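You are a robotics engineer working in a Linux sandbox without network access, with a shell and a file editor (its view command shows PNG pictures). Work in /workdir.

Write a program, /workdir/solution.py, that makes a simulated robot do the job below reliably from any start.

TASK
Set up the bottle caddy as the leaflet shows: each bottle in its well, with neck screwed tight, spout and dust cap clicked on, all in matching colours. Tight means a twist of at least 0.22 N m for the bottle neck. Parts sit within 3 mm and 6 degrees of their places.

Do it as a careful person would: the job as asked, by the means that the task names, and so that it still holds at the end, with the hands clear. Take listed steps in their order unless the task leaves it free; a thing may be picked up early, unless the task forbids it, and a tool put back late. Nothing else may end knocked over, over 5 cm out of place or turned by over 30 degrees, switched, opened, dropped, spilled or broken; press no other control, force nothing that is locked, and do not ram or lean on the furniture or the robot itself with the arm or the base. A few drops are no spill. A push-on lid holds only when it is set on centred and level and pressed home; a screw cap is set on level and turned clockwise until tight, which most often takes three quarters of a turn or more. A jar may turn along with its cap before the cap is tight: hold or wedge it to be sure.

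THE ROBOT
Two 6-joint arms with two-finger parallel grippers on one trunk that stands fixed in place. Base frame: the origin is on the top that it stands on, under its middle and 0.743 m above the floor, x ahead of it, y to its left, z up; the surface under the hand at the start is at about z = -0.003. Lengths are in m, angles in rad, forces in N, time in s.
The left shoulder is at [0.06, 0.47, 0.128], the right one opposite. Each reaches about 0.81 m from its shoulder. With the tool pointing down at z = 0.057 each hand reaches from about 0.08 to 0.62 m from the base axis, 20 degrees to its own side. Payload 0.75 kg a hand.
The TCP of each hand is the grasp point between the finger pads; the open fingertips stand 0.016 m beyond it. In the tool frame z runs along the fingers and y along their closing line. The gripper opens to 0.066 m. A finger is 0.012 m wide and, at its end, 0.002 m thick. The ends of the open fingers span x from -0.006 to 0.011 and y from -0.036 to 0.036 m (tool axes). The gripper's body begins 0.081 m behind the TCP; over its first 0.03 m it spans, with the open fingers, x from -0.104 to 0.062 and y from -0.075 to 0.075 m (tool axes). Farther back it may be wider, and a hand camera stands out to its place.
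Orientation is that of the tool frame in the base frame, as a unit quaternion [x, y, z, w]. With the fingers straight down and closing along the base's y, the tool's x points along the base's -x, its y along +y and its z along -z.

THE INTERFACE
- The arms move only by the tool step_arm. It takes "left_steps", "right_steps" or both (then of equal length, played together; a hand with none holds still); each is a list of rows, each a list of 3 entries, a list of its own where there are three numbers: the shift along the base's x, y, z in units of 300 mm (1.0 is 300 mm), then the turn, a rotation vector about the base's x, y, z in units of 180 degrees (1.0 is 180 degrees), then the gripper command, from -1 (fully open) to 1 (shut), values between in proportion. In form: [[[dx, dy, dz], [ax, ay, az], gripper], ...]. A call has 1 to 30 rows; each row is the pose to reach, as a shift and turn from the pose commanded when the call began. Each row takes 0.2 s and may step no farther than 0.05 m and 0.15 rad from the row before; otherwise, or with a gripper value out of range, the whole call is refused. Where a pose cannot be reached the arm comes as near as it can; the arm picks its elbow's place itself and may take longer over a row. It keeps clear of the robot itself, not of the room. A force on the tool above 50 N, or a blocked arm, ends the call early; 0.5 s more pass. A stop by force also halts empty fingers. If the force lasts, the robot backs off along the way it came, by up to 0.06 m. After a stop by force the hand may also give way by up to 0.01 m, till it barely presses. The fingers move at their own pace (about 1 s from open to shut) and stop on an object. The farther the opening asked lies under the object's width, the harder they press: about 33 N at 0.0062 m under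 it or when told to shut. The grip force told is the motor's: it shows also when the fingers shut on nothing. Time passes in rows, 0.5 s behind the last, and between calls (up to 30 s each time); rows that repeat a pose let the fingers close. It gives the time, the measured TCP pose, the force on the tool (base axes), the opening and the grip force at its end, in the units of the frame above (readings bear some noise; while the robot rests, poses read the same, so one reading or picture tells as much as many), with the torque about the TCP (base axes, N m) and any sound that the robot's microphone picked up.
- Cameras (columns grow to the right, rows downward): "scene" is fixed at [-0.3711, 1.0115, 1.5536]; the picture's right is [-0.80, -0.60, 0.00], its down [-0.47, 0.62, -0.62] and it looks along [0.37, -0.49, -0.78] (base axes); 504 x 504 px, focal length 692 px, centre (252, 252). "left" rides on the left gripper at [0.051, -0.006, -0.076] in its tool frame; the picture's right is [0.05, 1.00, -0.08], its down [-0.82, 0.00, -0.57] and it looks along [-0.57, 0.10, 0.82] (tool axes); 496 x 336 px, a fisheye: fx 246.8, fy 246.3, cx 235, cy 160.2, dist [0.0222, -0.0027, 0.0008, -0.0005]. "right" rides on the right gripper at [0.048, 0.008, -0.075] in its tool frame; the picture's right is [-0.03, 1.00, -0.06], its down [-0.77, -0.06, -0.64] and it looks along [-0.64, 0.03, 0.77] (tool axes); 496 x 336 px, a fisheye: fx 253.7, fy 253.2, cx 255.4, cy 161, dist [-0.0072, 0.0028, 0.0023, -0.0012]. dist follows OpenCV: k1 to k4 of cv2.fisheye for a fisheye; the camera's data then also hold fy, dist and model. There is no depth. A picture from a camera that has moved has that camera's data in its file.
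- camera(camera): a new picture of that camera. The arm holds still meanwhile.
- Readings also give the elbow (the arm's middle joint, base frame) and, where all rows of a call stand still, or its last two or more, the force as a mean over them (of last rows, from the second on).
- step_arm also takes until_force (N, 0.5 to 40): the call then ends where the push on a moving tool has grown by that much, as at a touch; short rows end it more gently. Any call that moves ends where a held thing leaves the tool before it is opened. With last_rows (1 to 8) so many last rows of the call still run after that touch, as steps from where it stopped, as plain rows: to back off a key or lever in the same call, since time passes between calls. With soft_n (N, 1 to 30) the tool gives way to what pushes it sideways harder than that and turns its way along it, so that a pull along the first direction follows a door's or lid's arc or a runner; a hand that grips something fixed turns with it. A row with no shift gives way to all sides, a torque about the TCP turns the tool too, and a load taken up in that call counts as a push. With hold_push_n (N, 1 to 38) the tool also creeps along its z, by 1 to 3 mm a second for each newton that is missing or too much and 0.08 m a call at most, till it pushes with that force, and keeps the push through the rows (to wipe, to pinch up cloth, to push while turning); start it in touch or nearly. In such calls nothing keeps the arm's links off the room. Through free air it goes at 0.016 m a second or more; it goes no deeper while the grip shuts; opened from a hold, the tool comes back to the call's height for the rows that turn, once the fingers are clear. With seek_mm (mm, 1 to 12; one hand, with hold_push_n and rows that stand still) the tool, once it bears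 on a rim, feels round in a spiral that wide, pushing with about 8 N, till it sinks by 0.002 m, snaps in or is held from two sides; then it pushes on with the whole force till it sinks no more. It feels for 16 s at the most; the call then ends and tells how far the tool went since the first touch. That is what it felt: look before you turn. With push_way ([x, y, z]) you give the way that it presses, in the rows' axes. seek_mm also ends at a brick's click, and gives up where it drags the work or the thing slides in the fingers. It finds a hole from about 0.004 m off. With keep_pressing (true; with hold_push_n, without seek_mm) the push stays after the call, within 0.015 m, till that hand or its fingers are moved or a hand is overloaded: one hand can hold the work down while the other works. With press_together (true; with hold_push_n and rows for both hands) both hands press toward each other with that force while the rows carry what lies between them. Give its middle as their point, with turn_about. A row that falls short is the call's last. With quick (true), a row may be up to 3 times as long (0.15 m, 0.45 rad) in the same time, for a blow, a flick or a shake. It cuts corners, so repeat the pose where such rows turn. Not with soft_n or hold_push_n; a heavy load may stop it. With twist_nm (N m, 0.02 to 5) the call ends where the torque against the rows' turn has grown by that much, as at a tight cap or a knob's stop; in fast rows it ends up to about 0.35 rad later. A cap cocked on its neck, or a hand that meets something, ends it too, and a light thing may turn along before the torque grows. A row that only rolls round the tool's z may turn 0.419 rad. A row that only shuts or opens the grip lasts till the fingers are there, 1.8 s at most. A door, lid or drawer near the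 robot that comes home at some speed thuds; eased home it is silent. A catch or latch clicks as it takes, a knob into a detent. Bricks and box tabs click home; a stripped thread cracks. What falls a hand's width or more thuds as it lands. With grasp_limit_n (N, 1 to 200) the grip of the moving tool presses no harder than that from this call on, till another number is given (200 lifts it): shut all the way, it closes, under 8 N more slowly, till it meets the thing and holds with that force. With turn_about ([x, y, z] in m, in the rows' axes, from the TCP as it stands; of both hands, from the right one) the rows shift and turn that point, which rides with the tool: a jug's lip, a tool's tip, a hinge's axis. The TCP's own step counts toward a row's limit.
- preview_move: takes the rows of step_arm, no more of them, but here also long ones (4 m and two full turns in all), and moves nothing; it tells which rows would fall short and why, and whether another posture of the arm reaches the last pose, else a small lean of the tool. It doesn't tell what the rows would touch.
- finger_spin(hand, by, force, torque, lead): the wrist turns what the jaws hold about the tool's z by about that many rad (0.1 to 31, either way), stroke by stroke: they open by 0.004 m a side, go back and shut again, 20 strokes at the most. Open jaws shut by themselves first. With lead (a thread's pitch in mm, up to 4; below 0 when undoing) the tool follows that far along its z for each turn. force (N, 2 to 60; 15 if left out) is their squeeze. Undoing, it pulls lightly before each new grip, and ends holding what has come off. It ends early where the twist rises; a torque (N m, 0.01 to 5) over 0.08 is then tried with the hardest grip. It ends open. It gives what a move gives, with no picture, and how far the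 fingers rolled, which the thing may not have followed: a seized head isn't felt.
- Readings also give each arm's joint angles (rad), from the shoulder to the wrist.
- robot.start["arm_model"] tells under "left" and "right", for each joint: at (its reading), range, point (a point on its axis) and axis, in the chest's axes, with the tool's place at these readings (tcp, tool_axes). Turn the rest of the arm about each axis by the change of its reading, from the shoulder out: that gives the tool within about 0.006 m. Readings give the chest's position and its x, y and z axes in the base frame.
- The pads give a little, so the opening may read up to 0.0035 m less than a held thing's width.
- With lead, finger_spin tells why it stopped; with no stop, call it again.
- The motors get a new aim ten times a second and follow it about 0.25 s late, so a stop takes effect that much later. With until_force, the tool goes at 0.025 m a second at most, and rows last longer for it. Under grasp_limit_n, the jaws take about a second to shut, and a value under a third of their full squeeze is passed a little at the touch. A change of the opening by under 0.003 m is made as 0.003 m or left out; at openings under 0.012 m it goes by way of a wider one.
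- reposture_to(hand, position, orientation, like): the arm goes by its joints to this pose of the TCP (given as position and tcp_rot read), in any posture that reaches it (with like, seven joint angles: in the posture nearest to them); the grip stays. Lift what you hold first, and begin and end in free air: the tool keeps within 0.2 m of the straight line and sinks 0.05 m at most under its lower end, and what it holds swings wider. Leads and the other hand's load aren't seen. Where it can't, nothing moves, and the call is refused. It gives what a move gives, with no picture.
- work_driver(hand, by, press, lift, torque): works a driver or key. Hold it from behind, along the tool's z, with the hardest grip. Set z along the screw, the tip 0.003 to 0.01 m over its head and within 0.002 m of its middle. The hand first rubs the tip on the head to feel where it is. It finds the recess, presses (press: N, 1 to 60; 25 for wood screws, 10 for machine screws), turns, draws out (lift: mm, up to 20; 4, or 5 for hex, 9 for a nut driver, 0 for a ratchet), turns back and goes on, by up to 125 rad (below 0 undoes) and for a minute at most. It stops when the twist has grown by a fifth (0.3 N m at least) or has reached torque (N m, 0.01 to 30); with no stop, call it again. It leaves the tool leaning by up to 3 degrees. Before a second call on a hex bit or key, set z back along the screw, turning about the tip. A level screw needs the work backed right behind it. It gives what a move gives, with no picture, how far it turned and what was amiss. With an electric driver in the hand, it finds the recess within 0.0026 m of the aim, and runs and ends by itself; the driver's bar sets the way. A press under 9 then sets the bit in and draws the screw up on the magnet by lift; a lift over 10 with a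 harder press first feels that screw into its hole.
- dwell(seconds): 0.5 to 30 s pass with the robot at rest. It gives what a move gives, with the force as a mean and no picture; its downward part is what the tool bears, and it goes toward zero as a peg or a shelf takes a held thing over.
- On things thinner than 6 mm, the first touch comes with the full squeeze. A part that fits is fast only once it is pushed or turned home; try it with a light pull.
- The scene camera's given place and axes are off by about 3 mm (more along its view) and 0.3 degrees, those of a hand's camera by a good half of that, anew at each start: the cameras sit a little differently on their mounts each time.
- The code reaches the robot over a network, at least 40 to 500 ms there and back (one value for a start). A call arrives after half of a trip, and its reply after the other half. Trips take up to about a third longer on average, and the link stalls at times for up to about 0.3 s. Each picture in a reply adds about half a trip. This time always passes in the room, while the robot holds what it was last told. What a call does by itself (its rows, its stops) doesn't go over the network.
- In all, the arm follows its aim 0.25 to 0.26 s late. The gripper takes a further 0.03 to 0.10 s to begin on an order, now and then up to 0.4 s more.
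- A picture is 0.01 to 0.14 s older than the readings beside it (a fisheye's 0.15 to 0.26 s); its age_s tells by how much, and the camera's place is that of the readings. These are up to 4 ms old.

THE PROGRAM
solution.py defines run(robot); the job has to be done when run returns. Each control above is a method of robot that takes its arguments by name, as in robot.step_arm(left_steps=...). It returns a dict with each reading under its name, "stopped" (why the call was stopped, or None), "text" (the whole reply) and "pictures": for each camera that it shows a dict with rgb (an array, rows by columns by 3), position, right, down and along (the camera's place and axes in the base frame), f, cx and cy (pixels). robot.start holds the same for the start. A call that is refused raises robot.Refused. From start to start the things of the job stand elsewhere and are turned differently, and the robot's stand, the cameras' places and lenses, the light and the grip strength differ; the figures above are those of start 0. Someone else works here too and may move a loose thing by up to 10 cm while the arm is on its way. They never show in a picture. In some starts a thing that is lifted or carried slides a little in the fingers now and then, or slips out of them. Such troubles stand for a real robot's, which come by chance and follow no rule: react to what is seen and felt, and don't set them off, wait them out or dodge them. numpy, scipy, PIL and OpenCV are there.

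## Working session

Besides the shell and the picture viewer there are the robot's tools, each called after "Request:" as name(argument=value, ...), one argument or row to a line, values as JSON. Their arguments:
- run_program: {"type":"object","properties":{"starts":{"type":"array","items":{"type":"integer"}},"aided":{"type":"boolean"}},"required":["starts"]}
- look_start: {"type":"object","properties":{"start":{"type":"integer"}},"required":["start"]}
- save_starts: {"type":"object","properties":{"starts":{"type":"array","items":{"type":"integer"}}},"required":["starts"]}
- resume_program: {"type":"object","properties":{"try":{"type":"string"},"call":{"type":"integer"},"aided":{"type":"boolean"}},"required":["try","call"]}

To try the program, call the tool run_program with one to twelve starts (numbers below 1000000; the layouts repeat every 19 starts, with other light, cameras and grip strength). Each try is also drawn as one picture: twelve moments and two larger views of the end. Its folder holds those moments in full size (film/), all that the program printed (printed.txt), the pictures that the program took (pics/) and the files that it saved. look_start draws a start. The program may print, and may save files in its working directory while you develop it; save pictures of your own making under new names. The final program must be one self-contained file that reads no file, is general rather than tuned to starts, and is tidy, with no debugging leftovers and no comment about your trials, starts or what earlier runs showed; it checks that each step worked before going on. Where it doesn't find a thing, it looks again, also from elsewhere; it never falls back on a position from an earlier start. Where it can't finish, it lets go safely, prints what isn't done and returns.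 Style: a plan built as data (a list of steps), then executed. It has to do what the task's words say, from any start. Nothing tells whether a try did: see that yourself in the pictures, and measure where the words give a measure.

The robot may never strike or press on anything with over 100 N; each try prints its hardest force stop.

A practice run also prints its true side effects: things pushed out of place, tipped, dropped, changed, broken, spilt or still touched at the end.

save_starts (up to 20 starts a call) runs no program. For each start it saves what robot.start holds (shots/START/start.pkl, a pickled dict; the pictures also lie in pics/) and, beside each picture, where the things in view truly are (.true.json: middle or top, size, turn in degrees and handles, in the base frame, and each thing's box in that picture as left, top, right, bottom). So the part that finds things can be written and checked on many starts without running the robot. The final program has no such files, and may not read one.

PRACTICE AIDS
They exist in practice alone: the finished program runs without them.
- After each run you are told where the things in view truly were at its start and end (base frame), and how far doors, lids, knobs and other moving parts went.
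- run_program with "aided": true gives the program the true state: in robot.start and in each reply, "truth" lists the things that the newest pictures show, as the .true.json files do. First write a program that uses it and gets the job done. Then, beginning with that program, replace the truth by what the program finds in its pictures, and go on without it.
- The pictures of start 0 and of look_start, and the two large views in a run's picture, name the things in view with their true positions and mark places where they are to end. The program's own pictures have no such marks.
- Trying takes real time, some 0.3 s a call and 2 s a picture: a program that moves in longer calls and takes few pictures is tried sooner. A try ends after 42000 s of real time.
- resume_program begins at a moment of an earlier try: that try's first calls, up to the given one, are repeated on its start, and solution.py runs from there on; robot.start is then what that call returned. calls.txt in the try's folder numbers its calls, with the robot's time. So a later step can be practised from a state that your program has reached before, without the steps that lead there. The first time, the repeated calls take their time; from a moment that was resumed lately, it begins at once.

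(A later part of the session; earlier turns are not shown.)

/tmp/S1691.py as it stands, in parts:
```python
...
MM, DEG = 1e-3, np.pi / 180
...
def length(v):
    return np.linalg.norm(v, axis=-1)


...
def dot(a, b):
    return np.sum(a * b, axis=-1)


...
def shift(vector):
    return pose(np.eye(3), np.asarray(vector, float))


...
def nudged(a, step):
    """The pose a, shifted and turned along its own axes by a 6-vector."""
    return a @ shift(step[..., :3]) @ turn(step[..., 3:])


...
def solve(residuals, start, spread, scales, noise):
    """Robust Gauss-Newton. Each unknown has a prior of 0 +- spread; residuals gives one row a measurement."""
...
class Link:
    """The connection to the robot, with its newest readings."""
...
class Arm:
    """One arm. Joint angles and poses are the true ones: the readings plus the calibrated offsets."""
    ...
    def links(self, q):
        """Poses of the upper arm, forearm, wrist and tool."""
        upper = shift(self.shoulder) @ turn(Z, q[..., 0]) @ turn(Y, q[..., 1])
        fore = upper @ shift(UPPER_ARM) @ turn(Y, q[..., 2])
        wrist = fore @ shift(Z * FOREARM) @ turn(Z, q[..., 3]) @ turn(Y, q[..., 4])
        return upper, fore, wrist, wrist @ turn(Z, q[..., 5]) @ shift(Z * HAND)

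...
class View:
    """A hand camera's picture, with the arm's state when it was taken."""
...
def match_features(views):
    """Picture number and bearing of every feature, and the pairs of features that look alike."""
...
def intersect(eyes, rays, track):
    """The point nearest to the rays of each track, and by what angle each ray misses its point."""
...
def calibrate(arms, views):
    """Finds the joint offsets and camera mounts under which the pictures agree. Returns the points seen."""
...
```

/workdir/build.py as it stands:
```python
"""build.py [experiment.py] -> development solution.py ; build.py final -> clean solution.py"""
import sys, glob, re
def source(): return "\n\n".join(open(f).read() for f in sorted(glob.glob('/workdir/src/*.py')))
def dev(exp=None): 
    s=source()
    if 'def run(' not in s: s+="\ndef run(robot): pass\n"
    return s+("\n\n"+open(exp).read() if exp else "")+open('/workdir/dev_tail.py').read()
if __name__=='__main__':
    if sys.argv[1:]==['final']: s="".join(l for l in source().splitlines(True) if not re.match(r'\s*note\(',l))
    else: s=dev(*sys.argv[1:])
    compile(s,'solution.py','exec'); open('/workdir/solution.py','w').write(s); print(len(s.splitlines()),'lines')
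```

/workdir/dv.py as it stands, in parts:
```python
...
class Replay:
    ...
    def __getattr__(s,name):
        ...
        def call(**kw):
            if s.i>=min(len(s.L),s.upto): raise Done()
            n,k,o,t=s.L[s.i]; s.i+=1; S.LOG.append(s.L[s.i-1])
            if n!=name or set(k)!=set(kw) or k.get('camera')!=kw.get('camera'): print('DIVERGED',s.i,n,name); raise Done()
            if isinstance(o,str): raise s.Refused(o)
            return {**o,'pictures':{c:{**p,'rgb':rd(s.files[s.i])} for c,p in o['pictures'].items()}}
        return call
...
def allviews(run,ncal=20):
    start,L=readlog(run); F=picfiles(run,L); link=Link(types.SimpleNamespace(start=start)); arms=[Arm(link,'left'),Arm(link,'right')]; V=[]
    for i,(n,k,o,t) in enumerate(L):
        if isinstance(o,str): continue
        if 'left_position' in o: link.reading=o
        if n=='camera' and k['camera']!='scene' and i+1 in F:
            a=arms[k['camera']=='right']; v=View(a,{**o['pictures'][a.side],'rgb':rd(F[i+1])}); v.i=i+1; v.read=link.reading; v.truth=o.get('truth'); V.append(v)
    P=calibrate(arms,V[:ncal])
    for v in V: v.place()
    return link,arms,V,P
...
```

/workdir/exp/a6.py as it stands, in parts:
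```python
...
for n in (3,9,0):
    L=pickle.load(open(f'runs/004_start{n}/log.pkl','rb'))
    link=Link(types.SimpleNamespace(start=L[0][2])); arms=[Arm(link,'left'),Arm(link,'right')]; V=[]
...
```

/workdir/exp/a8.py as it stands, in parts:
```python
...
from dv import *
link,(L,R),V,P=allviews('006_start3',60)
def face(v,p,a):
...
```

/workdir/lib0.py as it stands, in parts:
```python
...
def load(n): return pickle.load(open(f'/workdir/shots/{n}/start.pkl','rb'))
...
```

View /workdir/v/a.png

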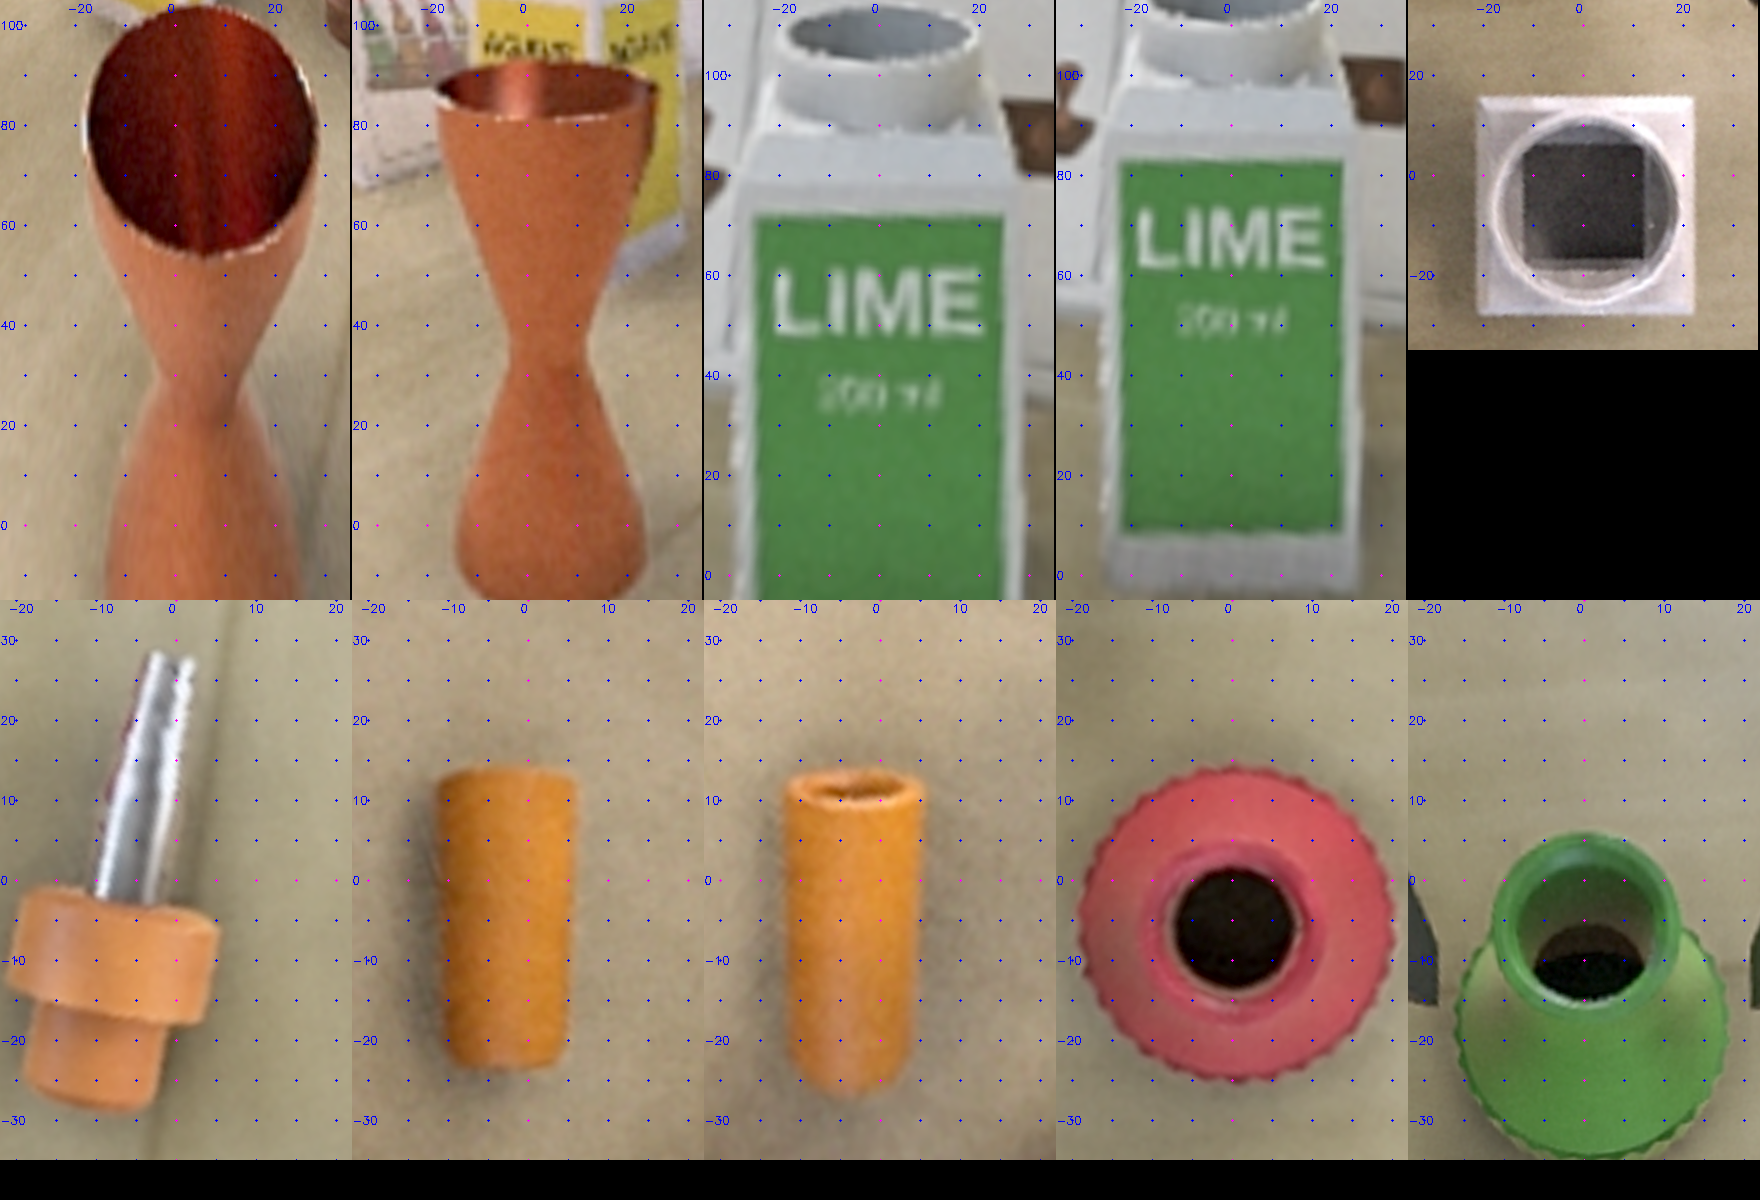

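View /workdir/v/b.png

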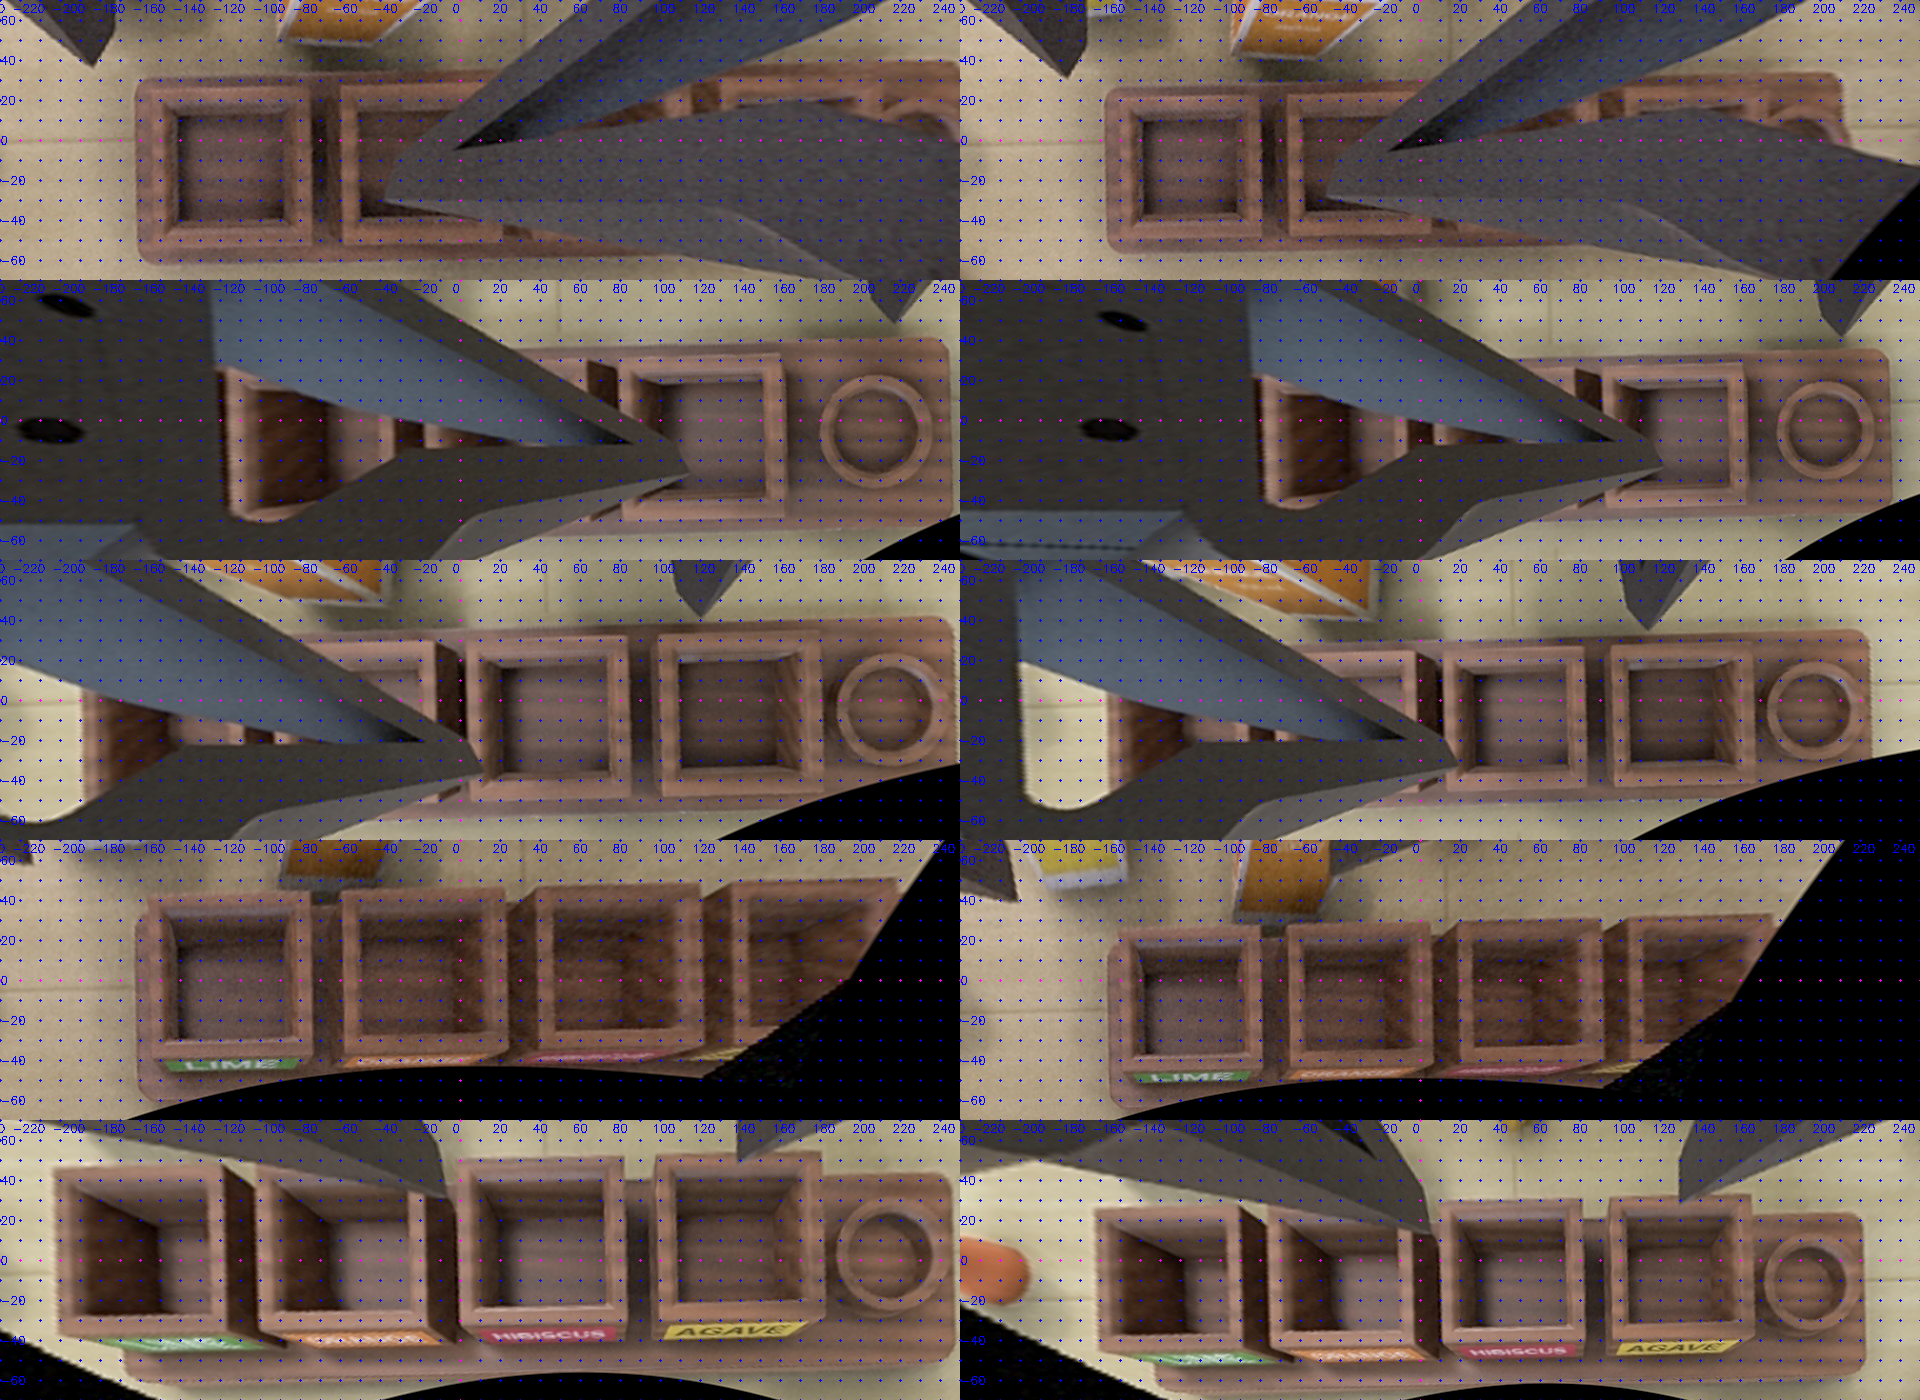

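```bash
cd /workdir; cat > exp/a9.py <<'E'
import sys; sys.path[:0]=['/workdir']
from dv import *
def sets():
    link,arms,V,P=allviews('006_start3',60); yield arms,V[:20]+V[33:61]
    for n in (3,9,0):
        L=pickle.load(open(f'runs/004_start{n}/log.pkl','rb'))
        link=Link(types.SimpleNamespace(start=L[0][2])); arms=[Arm(link,'left'),Arm(link,'right')]; V=[]
        for nm,kw,o,c,t in L:
            if 'left_position' in o: link.reading=o
            if nm=='camera' and kw['camera']!='scene' and 'leant' not in link.reading['text']: V.append(View(arms[kw['camera']=='right'],o['pictures'][kw['camera']]))
        calibrate(arms,V); yield arms,V
for arms,views in sets():
    source,bearings,pairs=match_features(views); owner=np.array([arms.index(v.arm) for v in views]); Q=np.array([v.reading for v in views])
    def sights(x,f):
        C=np.empty((len(views),4,4))
        for k,(a,o) in enumerate(zip(arms,x.reshape(2,-1))):
            q=Q[owner==k]+a.offset+o[:6]; u,fo,w,t=a.links(q)
            q[:,1]+=o[21]*(length(w[:,:2,3]-a.shoulder[:2])-.4)/.3; q[:,4]+=o[22]*np.cross(t[:,:3,2],-Z).__mul__(w[:,:3,1]).sum(1); q[:,3]+=o[23]*np.cross(t[:,:3,2],-Z).__mul__(fo[:,:3,2]).sum(1)
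            u,fo,w,t=a.links(q); t[:,:3,3]+=u[:,:3,2]*o[18]+fo[:,:3,2]*o[19]+w[:,:3,1]*o[20]
            C[owner==k]=nudged(shift(a.shoulder),o[12:18])@shift(-a.shoulder)@t@nudged(a.mount,o[6:12])
        C=C[source[f]]; return C[:,:3,3],dot(C[:,:3,:3],bearings[f,None])
    x=np.zeros(48); pts,miss=intersect(*sights(x,pairs.ravel()),np.arange(pairs.size)//2); pairs=pairs[(length(miss).reshape(-1,2).max(1)<.006)&(length(pts)<2)]
    label=connected_components(coo_matrix((np.ones(len(pairs)),pairs.T),(len(source),)*2),directed=False)[1]; f=np.unique(pairs)
    for lim in (.03,.01):
        tr=np.unique(label[f],return_inverse=True)[1]; f=f[length(intersect(*sights(x,f),tr)[1])<lim]; f=f[np.bincount(label[f])[label[f]]>1]
    tr=np.unique(label[f],return_inverse=True)[1]
    for name,idx in dict(none=[],shift=[12,13,14],tilt=[12,13,14,15,16],links=[12,13,14,18,19,20],grav=[12,13,14,21,22,23]).items():
        sp=np.full(24,1e-7); sp[:12]=.01; sp[idx]=.01
        x=solve(lambda x:intersect(*sights(x,f),tr)[1],np.zeros(48),np.tile(sp,2),[.003]*4,.003); m=length(intersect(*sights(x,f),tr)[1])*230
        o=(x.reshape(2,24)/np.r_[[DEG]*6,[MM]*3,[DEG]*3,[MM]*3,[DEG]*3,[MM]*3,[DEG]*3]).round(2)
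        print(name,np.median(m).round(4),np.minimum(m,1).mean().round(4),o[0,idx],o[1,idx],o[:,:3].ravel(),o[:,6:9].ravel())
E
python3 exp/a9.py
```

```text
[0] calib 13202 3388 7205 0.2597 
 [[-1.31  0.36 -0.42  3.51  2.04  0.18  1.46 -0.37 -1.23 -0.18  0.09  0.05]
 [ 0.51 -0.04  0.05 -1.25  1.76 -1.62  0.38  1.55 -0.22  0.07  0.1   0.06]]
none 0.3313 0.4 [] [] [-0.01 -0.    0.02 -0.   -0.02  0.01] [ 0.08  0.08 -0.    0.06 -0.01  0.14]
shift 0.3295 0.3993 [-0.07 -0.63  0.41] [ 0.07  0.64 -0.41] [ 0.06  0.06  0.02 -0.06 -0.03  0.  ] [ 0.09  0.12  0.01  0.02 -0.    0.15]
tilt 0.3252 0.395 [-0.17 -1.32  0.12  0.23 -0.18] [ 0.17  1.32 -0.13 -0.23  0.18] [ 0.12 -0.03  0.04 -0.13 -0.34  0.04] [ 0.1  -0.03  0.08 -0.05 -0.3   0.17]
links 0.3211 0.3922 [-0.15 -0.1   0.23 -0.18  0.4  -1.02] [ 0.16  0.1  -0.24 -0.16  0.26  1.02] [ 0.08  0.05  0.05 -0.09  0.    0.01] [ 0.18 -0.12  0.16 -0.02 -0.15  0.32]
grav 0.3243 0.3943 [-0.25 -0.63 -0.77 -0.08  0.04 -0.11] [0.25 0.63 0.77 0.11 0.2  0.18] [ 0.06  0.07 -0.07 -0.07 -0.05  0.12] [ 0.13 -0.08  0.08  0.02 -0.59  0.96]
[0] calib 42849 10766 10365 0.3248 
 [[-1.25  0.4  -0.57  3.49  2.07  0.18  2.   -0.06 -1.52 -0.19  0.04  0.02]
 [ 0.42 -0.16 -0.01 -1.27  1.82 -1.63  0.18  1.35 -0.27  0.04  0.07  0.04]]
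none 0.3995 0.4747 [] [] [0.   0.   0.01 0.   0.   0.  ] [-0.03 -0.05  0.03 -0.02 -0.01  0.03]
shift 0.394 0.4715 [ 0.01 -0.77 -1.62] [-0.01  0.77  1.62] [ 0.08 -0.06  0.   -0.08  0.22 -0.01] [ 0.03  0.1  -0.13  0.   -0.15  0.23]
tilt 0.3916 0.4701 [-0.05 -1.28 -1.21  0.15 -0.03] [ 0.05  1.28  1.21 -0.09  0.03] [ 0.13 -0.09  0.01 -0.13  0.13 -0.  ] [ 0.05  0.11 -0.1  -0.01 -0.11  0.29]
links 0.3879 0.4679 [ 0.03 -0.62 -1.57  0.1   0.42 -0.7 ] [-0.03  0.62  1.57 -0.22  0.27  0.  ] [ 0.09 -0.06  0.03 -0.09  0.2  -0.  ] [ 0.08  0.07 -0.14 -0.   -0.14  0.22]
grav 0.3909 0.4697 [-0.09 -0.45 -1.35 -0.07  0.06  0.07] [ 0.09  0.45  1.35 -0.05  0.    0.03] [ 0.09  0.03 -0.07 -0.09  0.29 -0.06] [ 0.03 -0.09  0.24 -0.03 -0.17  0.29]
[0] calib 35348 2645 12185 0.342 
 [[ 0.6   0.45  0.61 -0.1  -1.53 -0.4   2.43  0.11 -0.67  0.12 -0.05 -0.09]
 [-2.2   0.11 -0.01  6.6  -1.37 -0.05  0.21  2.39 -2.4  -0.04 -0.05 -0.04]]
none 0.4227 0.4903 [] [] [-0.04 -0.01 -0.   -0.01  0.03 -0.01] [ 0.02  0.06 -0.11  0.02  0.06  0.03]
shift 0.4176 0.4854 [-0.63  1.07  1.92] [ 0.63 -1.07 -1.92] [-0.17  0.07  0.01  0.14 -0.17  0.05] [-0.06 -0.16  0.22 -0.03  0.19  0.01]
tilt 0.4148 0.4835 [-0.94  1.89 -0.77 -0.14 -0.34] [ 0.94 -1.89  0.77  0.18  0.34] [-0.28  0.1  -0.    0.23 -0.18  0.04] [-0.1  -0.15  0.18 -0.04  0.17  0.03]
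links 0.4134 0.4824 [ 0.24  0.49  1.59 -0.59 -0.91 -0.16] [-0.24 -0.49 -1.59  0.11  2.23 -1.17] [-0.16  0.07  0.02  0.18 -0.19  0.07] [-0.06  0.13  0.03  0.06 -0.04 -0.12]
grav 0.4092 0.4813 [-0.7   0.56  2.96  0.05 -0.    0.05] [ 0.7  -0.56 -2.96  0.23 -0.09 -0.21] [-0.16  0.09  0.09  0.12 -0.31  0.21] [-0.04 -0.2   0.3   0.07  0.43 -0.46]
[0] calib 21364 810 8375 0.3398 
 [[-1.61  0.03 -0.36  2.84 -0.41 -0.66  2.72  0.08 -5.25 -0.02  0.06 -0.01]
 [-1.68  0.2   0.15  4.19  1.2  -2.2   0.08  1.73 -3.99  0.06 -0.   -0.02]]
none 0.4413 0.5015 [] [] [ 0.01  0.05 -0.03 -0.05 -0.02  0.01] [ 0.05  0.04 -0.15  0.05 -0.04 -0.01]
shift 0.4243 0.4896 [ 0.15  1.51 -3.54] [-0.15 -1.51  3.54] [ 0.06 -0.06 -0.05 -0.06  0.17 -0.05] [ 0.25  0.27 -0.66  0.14 -0.2   0.31]
tilt 0.4223 0.4881 [ 0.69  1.14 -0.94  0.14  0.35] [-0.69 -1.14  0.94 -0.09 -0.35] [ 0.14 -0.09 -0.05 -0.1   0.21 -0.06] [ 0.28  0.26 -0.64  0.14 -0.2   0.27]
links 0.4214 0.4882 [ 0.19  0.5  -3.4  -0.82 -0.36 -0.19] [-0.19 -0.5   3.4  -0.85 -0.52 -0.8 ] [ 0.07 -0.09 -0.01 -0.06  0.15 -0.05] [ 0.29  0.53 -0.86  0.22  0.04  0.07]
grav 0.4167 0.4868 [ 0.37  0.85 -1.61  0.1   0.11  0.2 ] [-0.37 -0.85  1.61  0.04 -0.04 -0.14] [ 0.11  0.04  0.12 -0.09  0.12 -0.03] [ 0.18 -0.12  0.12  0.13 -0.1   0.11]
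```

```bash
cd /workdir && ls -la . src exp runs && cat build.py dev_tail.py dv.py lib0.py
```

```text
.:
total 76
drwxr-xr-x  9 agent agent  4096 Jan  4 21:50 .
drwxr-xr-x 22 root  root   4096 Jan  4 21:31 ..
-rw-r--r--  1 agent agent   680 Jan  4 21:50 build.py
-rw-r--r--  1 agent agent  1507 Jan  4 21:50 dev_tail.py
-rw-r--r--  1 agent agent  2880 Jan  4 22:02 dv.py
drwxr-xr-x  2 agent agent  4096 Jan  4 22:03 exp
-rw-r--r--  1 agent agent  2380 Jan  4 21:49 lib0.py
drwxr-xr-x  2 agent agent  4096 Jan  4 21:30 pics
drwxr-xr-x  9 agent agent  4096 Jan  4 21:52 runs
drwxr-xr-x 21 agent agent  4096 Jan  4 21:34 shots
-rw-r--r--  1 agent agent 22322 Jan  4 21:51 solution.py
drwxr-xr-x  2 agent agent  4096 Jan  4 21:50 src
drwxr-xr-x  3 agent agent  4096 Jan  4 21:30 start0
drwxr-xr-x  2 agent agent  4096 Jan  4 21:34 v

exp:
total 100432
drwxr-xr-x 2 agent agent     4096 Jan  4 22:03 .
drwxr-xr-x 9 agent agent     4096 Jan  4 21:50 ..
-rw-r--r-- 1 agent agent      797 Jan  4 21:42 a1.py
-rw-r--r-- 1 agent agent      670 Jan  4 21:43 a2.py
-rw-r--r-- 1 agent agent     1805 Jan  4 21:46 a3.py
-rw-r--r-- 1 agent agent      419 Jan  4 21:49 a4.py
-rw-r--r-- 1 agent agent     1303 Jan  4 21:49 a5.py
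-rw-r--r-- 1 agent agent      775 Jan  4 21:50 a6.py
-rw-r--r-- 1 agent agent      780 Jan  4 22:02 a7.py
-rw-r--r-- 1 agent agent     1437 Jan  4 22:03 a8.py
-rw-r--r-- 1 agent agent     2491 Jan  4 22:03 a9.py
-rw-r--r-- 1 agent agent     3979 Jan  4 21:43 ba.py
-rw-r--r-- 1 agent agent 19303641 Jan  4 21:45 ba_004_start0_left.pkl
-rw-r--r-- 1 agent agent 14361567 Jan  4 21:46 ba_004_start0_right.pkl
-rw-r--r-- 1 agent agent 19290876 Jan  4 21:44 ba_004_start3_left.pkl
-rw-r--r-- 1 agent agent 15311913 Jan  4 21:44 ba_004_start3_right.pkl
-rw-r--r-- 1 agent agent 19114153 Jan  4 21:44 ba_004_start9_left.pkl
-rw-r--r-- 1 agent agent 15372197 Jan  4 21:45 ba_004_start9_right.pkl
-rw-r--r-- 1 agent agent     3707 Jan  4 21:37 base.py
-rw-r--r-- 1 agent agent     1308 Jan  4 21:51 common.py
-rw-r--r-- 1 agent agent      926 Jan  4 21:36 e1.py
-rw-r--r-- 1 agent agent     1157 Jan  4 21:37 e2.py
-rw-r--r-- 1 agent agent      951 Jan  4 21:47 e3.py
-rw-r--r-- 1 agent agent     3123 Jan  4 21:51 e4.py
-rw-r--r-- 1 agent agent     1815 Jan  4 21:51 e4b.py

runs:
total 36
drwxr-xr-x 9 agent agent 4096 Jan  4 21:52 .
drwxr-xr-x 9 agent agent 4096 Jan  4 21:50 ..
drwxr-xr-x 3 agent agent 4096 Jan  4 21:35 002_start3
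drwxr-xr-x 4 agent agent 4096 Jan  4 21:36 003_start3
drwxr-xr-x 4 agent agent 4096 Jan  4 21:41 004_start0
drwxr-xr-x 4 agent agent 4096 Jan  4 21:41 004_start3
drwxr-xr-x 4 agent agent 4096 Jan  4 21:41 004_start9
drwxr-xr-x 4 agent agent 4096 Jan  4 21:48 005_start3
drwxr-xr-x 4 agent agent 4096 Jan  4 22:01 006_start3

src:
total 36
drwxr-xr-x 2 agent agent 4096 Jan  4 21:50 .
drwxr-xr-x 9 agent agent 4096 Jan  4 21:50 ..
-rw-r--r-- 1 agent agent  787 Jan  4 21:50 00_head.py
-rw-r--r-- 1 agent agent 2850 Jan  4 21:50 10_geom.py
-rw-r--r-- 1 agent agent 7024 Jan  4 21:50 20_arm.py
-rw-r--r-- 1 agent agent 2512 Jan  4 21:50 30_view.py
-rw-r--r-- 1 agent agent 4487 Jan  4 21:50 40_calib.py
"""build.py [experiment.py] -> development solution.py ; build.py final -> clean solution.py"""
import sys, glob, re
def source(): return "\n\n".join(open(f).read() for f in sorted(glob.glob('/workdir/src/*.py')))
def dev(exp=None): 
    s=source()
    if 'def run(' not in s: s+="\ndef run(robot): pass\n"
    return s+("\n\n"+open(exp).read() if exp else "")+open('/workdir/dev_tail.py').read()
if __name__=='__main__':
    if sys.argv[1:]==['final']: s="".join(l for l in source().splitlines(True) if not re.match(r'\s*note\(',l))
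    else: s=dev(*sys.argv[1:])
    compile(s,'solution.py','exec'); open('/workdir/solution.py','w').write(s); print(len(s.splitlines()),'lines')


# ---- development only
import pickle, time, traceback
np.set_printoptions(precision=4, suppress=True, linewidth=200)
LOG, NOTES = [], []
def note(*a):
    NOTES.append(f"[{len(LOG)}] " + " ".join(f"{x:.4g}" if isinstance(x, float) else str(x) for x in a))
    if ECHO: print(NOTES[-1])
ECHO = False
def extra(o):
    return [l for l in o["text"].split("\n") if not l.startswith(("left_", "right_", "chest", "clock", "taken")) and "allow a turn" not in l]
class Recorder:
    def __init__(s, robot):
        s.robot, s.start, s.Refused = robot, robot.start, robot.Refused
    def __getattr__(s, name):
        def call(**kw):
            try: o = getattr(s.robot, name)(**kw)
            except s.Refused as e:
                LOG.append((name, kw, str(e), time.time())); raise
            LOG.append((name, kw, {**o, "pictures": {c: {k: v for k, v in p.items() if k != "rgb"} for c, p in o["pictures"].items()}}, time.time()))
            e = [l for l in extra(o) if "so far" not in l]
            if e: note("   robot:", name, e)
            return o
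        return call
_run = globals().get("experiment") or run
def run(robot):
    t = time.time(); c = time.process_time()
    try: _run(Recorder(robot))
    except Exception:
        note(traceback.format_exc()); print(traceback.format_exc()[-600:])
    finally:
        note("real", time.time() - t, "cpu", time.process_time() - c)
        pickle.dump((robot.start, LOG), open("log.pkl", "wb")); open("notes.txt", "w").write("\n".join(NOTES) + "\n")
import sys, importlib
sys.path.insert(0,'/workdir')
import build, os
open(f'/tmp/S{os.getpid()}.py','w').write(build.dev(os.environ.get('EXP')))
sys.path.insert(0,'/tmp'); S=importlib.import_module(f'S{os.getpid()}'); S.ECHO=True
sys.modules['S']=S
for _v in list(vars(S).values()):
    if isinstance(_v,type) and _v.__module__==S.__name__: _v.__module__='S'
from lib0 import load, save, truth0, rd, grid, plot, pickle, json
globals().update({k:v for k,v in vars(S).items() if not k.startswith('__')})
def readlog(run):
    start,L=pickle.load(open(f'/workdir/runs/{run}/log.pkl','rb')); return start,L
class Done(BaseException): pass
class Replay:
    class Refused(Exception): pass
    def __init__(s,run,upto=10**9): s.run=run; s.start,s.L=readlog(run); s.i=0; s.upto=upto; s.files=picfiles(run,s.L)
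    def __getattr__(s,name):
        if name.startswith('__'): raise AttributeError(name)
        def call(**kw):
            if s.i>=min(len(s.L),s.upto): raise Done()
            n,k,o,t=s.L[s.i]; s.i+=1; S.LOG.append(s.L[s.i-1])
            if n!=name or set(k)!=set(kw) or k.get('camera')!=kw.get('camera'): print('DIVERGED',s.i,n,name); raise Done()
            if isinstance(o,str): raise s.Refused(o)
            return {**o,'pictures':{c:{**p,'rgb':rd(s.files[s.i])} for c,p in o['pictures'].items()}}
        return call

import glob,types
def picfiles(run,L):
    F=sorted([f for f in glob.glob(f'/workdir/runs/{run}/pics/*.png') if not f.split('/')[-1].startswith('000_')],key=lambda f:int(f.split('/')[-1].split('_')[0]))
    return dict(zip([i+1 for i,l in enumerate(L) if l[0]=='camera'],F))
def allviews(run,ncal=20):
    start,L=readlog(run); F=picfiles(run,L); link=Link(types.SimpleNamespace(start=start)); arms=[Arm(link,'left'),Arm(link,'right')]; V=[]
    for i,(n,k,o,t) in enumerate(L):
        if isinstance(o,str): continue
        if 'left_position' in o: link.reading=o
        if n=='camera' and k['camera']!='scene' and i+1 in F:
            a=arms[k['camera']=='right']; v=View(a,{**o['pictures'][a.side],'rgb':rd(F[i+1])}); v.i=i+1; v.read=link.reading; v.truth=o.get('truth'); V.append(v)
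    P=calibrate(arms,V[:ncal])
    for v in V: v.place()
    return link,arms,V,P
def ortho(v,T,xr,zr,ppm=5,g=10):
    "rectify onto plane x-z of T, mm"
    x,z=np.meshgrid(np.arange(xr[0],xr[1],1/ppm),np.arange(zr[1],zr[0],-1/ppm))
    im=cv2.remap(v.rgb,v.project(carry(T,np.stack([x,0*x,z],-1).reshape(-1,3)*MM)).reshape(x.shape+(2,)).astype('f4'),None,cv2.INTER_CUBIC); im=(255*(im/255)**.75).astype('u1')
    for a in range(-500,500,g):
        for b in range(-500,500,g): cv2.circle(im,(round((a-xr[0])*ppm),round((zr[1]-b)*ppm)),1,(255,0,255) if a==0 or b==0 else (0,0,255),-1)
        if a%(2*g)==0: cv2.putText(im,str(a),(round((a-xr[0])*ppm)-8,12),0,.38,(0,0,255)); cv2.putText(im,str(a),(0,round((zr[1]-a)*ppm)+4),0,.38,(0,0,255))
    return im
import pickle,json,numpy as np,cv2
def load(n): return pickle.load(open(f'/workdir/shots/{n}/start.pkl','rb'))
def save(name,im,s=1):
    if s!=1: im=cv2.resize(im,None,fx=s,fy=s,interpolation=cv2.INTER_CUBIC)
    cv2.imwrite(f'/workdir/v/{name}.png',im[...,::-1] if im.ndim==3 else im)
def truth0(n):
    out=[]
    for c in ('scene','left','right'):
        for t in json.load(open(f'/workdir/shots/{n}/pics/000_{c}.true.json'))['things']:
            if not any(o['name']==t['name'] and o.get('centre')==t.get('centre') for o in out): out.append(t)
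    return out
def rd(p): return cv2.imread(p)[...,::-1].copy()
def grid(ims,n):
    h=max(i.shape[0] for i in ims);w=max(i.shape[1] for i in ims)
    ims=[np.pad(i,((0,h-i.shape[0]),(0,w-i.shape[1]),(0,0))) for i in ims]
    while len(ims)%n: ims.append(np.zeros_like(ims[0]))
    return np.vstack([np.hstack(ims[i:i+n]) for i in range(0,len(ims),n)])
np.set_printoptions(precision=4,suppress=True,linewidth=200)
def proj(pc,X):
    C=np.array([pc['right'],pc['down'],pc['along']]); c=(np.asarray(X,float)-pc['position'])@C.T
    if pc.get('model')=='fisheye':
        r=np.hypot(c[...,0],c[...,1])+1e-12; t=np.arctan2(r,c[...,2]); k=pc['dist']; d=t*(1+k[0]*t**2+k[1]*t**4+k[2]*t**6+k[3]*t**8)/r
    else: d=1/c[...,2]
    return np.stack([pc['f']*c[...,0]*d+pc['cx'],pc.get('fy',pc['f'])*c[...,1]*d+pc['cy']],-1)
def rays(pc,uv):
    x=(uv[...,0]-pc['cx'])/pc['f']; y=(uv[...,1]-pc['cy'])/pc.get('fy',pc['f']); d=np.hypot(x,y)+1e-12
    if pc.get('model')=='fisheye':
        k=pc['dist']; t=d.copy()
        for _ in range(8): t=d/(1+k[0]*t**2+k[1]*t**4+k[2]*t**6+k[3]*t**8)
    else: t=np.arctan(d)
    return np.stack([x/d*np.sin(t),y/d*np.sin(t),np.cos(t)],-1)
def plot(series,w=600,h=260,title=''):
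    im=np.full((h,w,3),255,np.uint8); xs=np.concatenate([s[0] for s in series]); ys=np.concatenate([s[1] for s in series])
    x0,x1,y0,y1=xs.min(),xs.max(),ys.min(),ys.max()+1e-9
    for (x,y),c in zip(series,[(0,0,255),(255,0,0),(0,150,0),(200,0,200),(0,0,0),(255,140,0)]*9):
        P=np.c_[10+(np.array(x)-x0)/(x1-x0)*(w-20),h-10-(np.array(y)-y0)/(y1-y0)*(h-30)].round().astype(np.int32); cv2.polylines(im,[P],False,c)
        for p in P: cv2.circle(im,tuple(p),2,c,-1)
    cv2.putText(im,f'{title} x[{x0:.3g},{x1:.3g}] y[{y0:.3g},{y1:.3g}]',(5,14),0,.45,(0,0,0)); cv2.rectangle(im,(0,0),(w-1,h-1),(0,0,0)); return im
```

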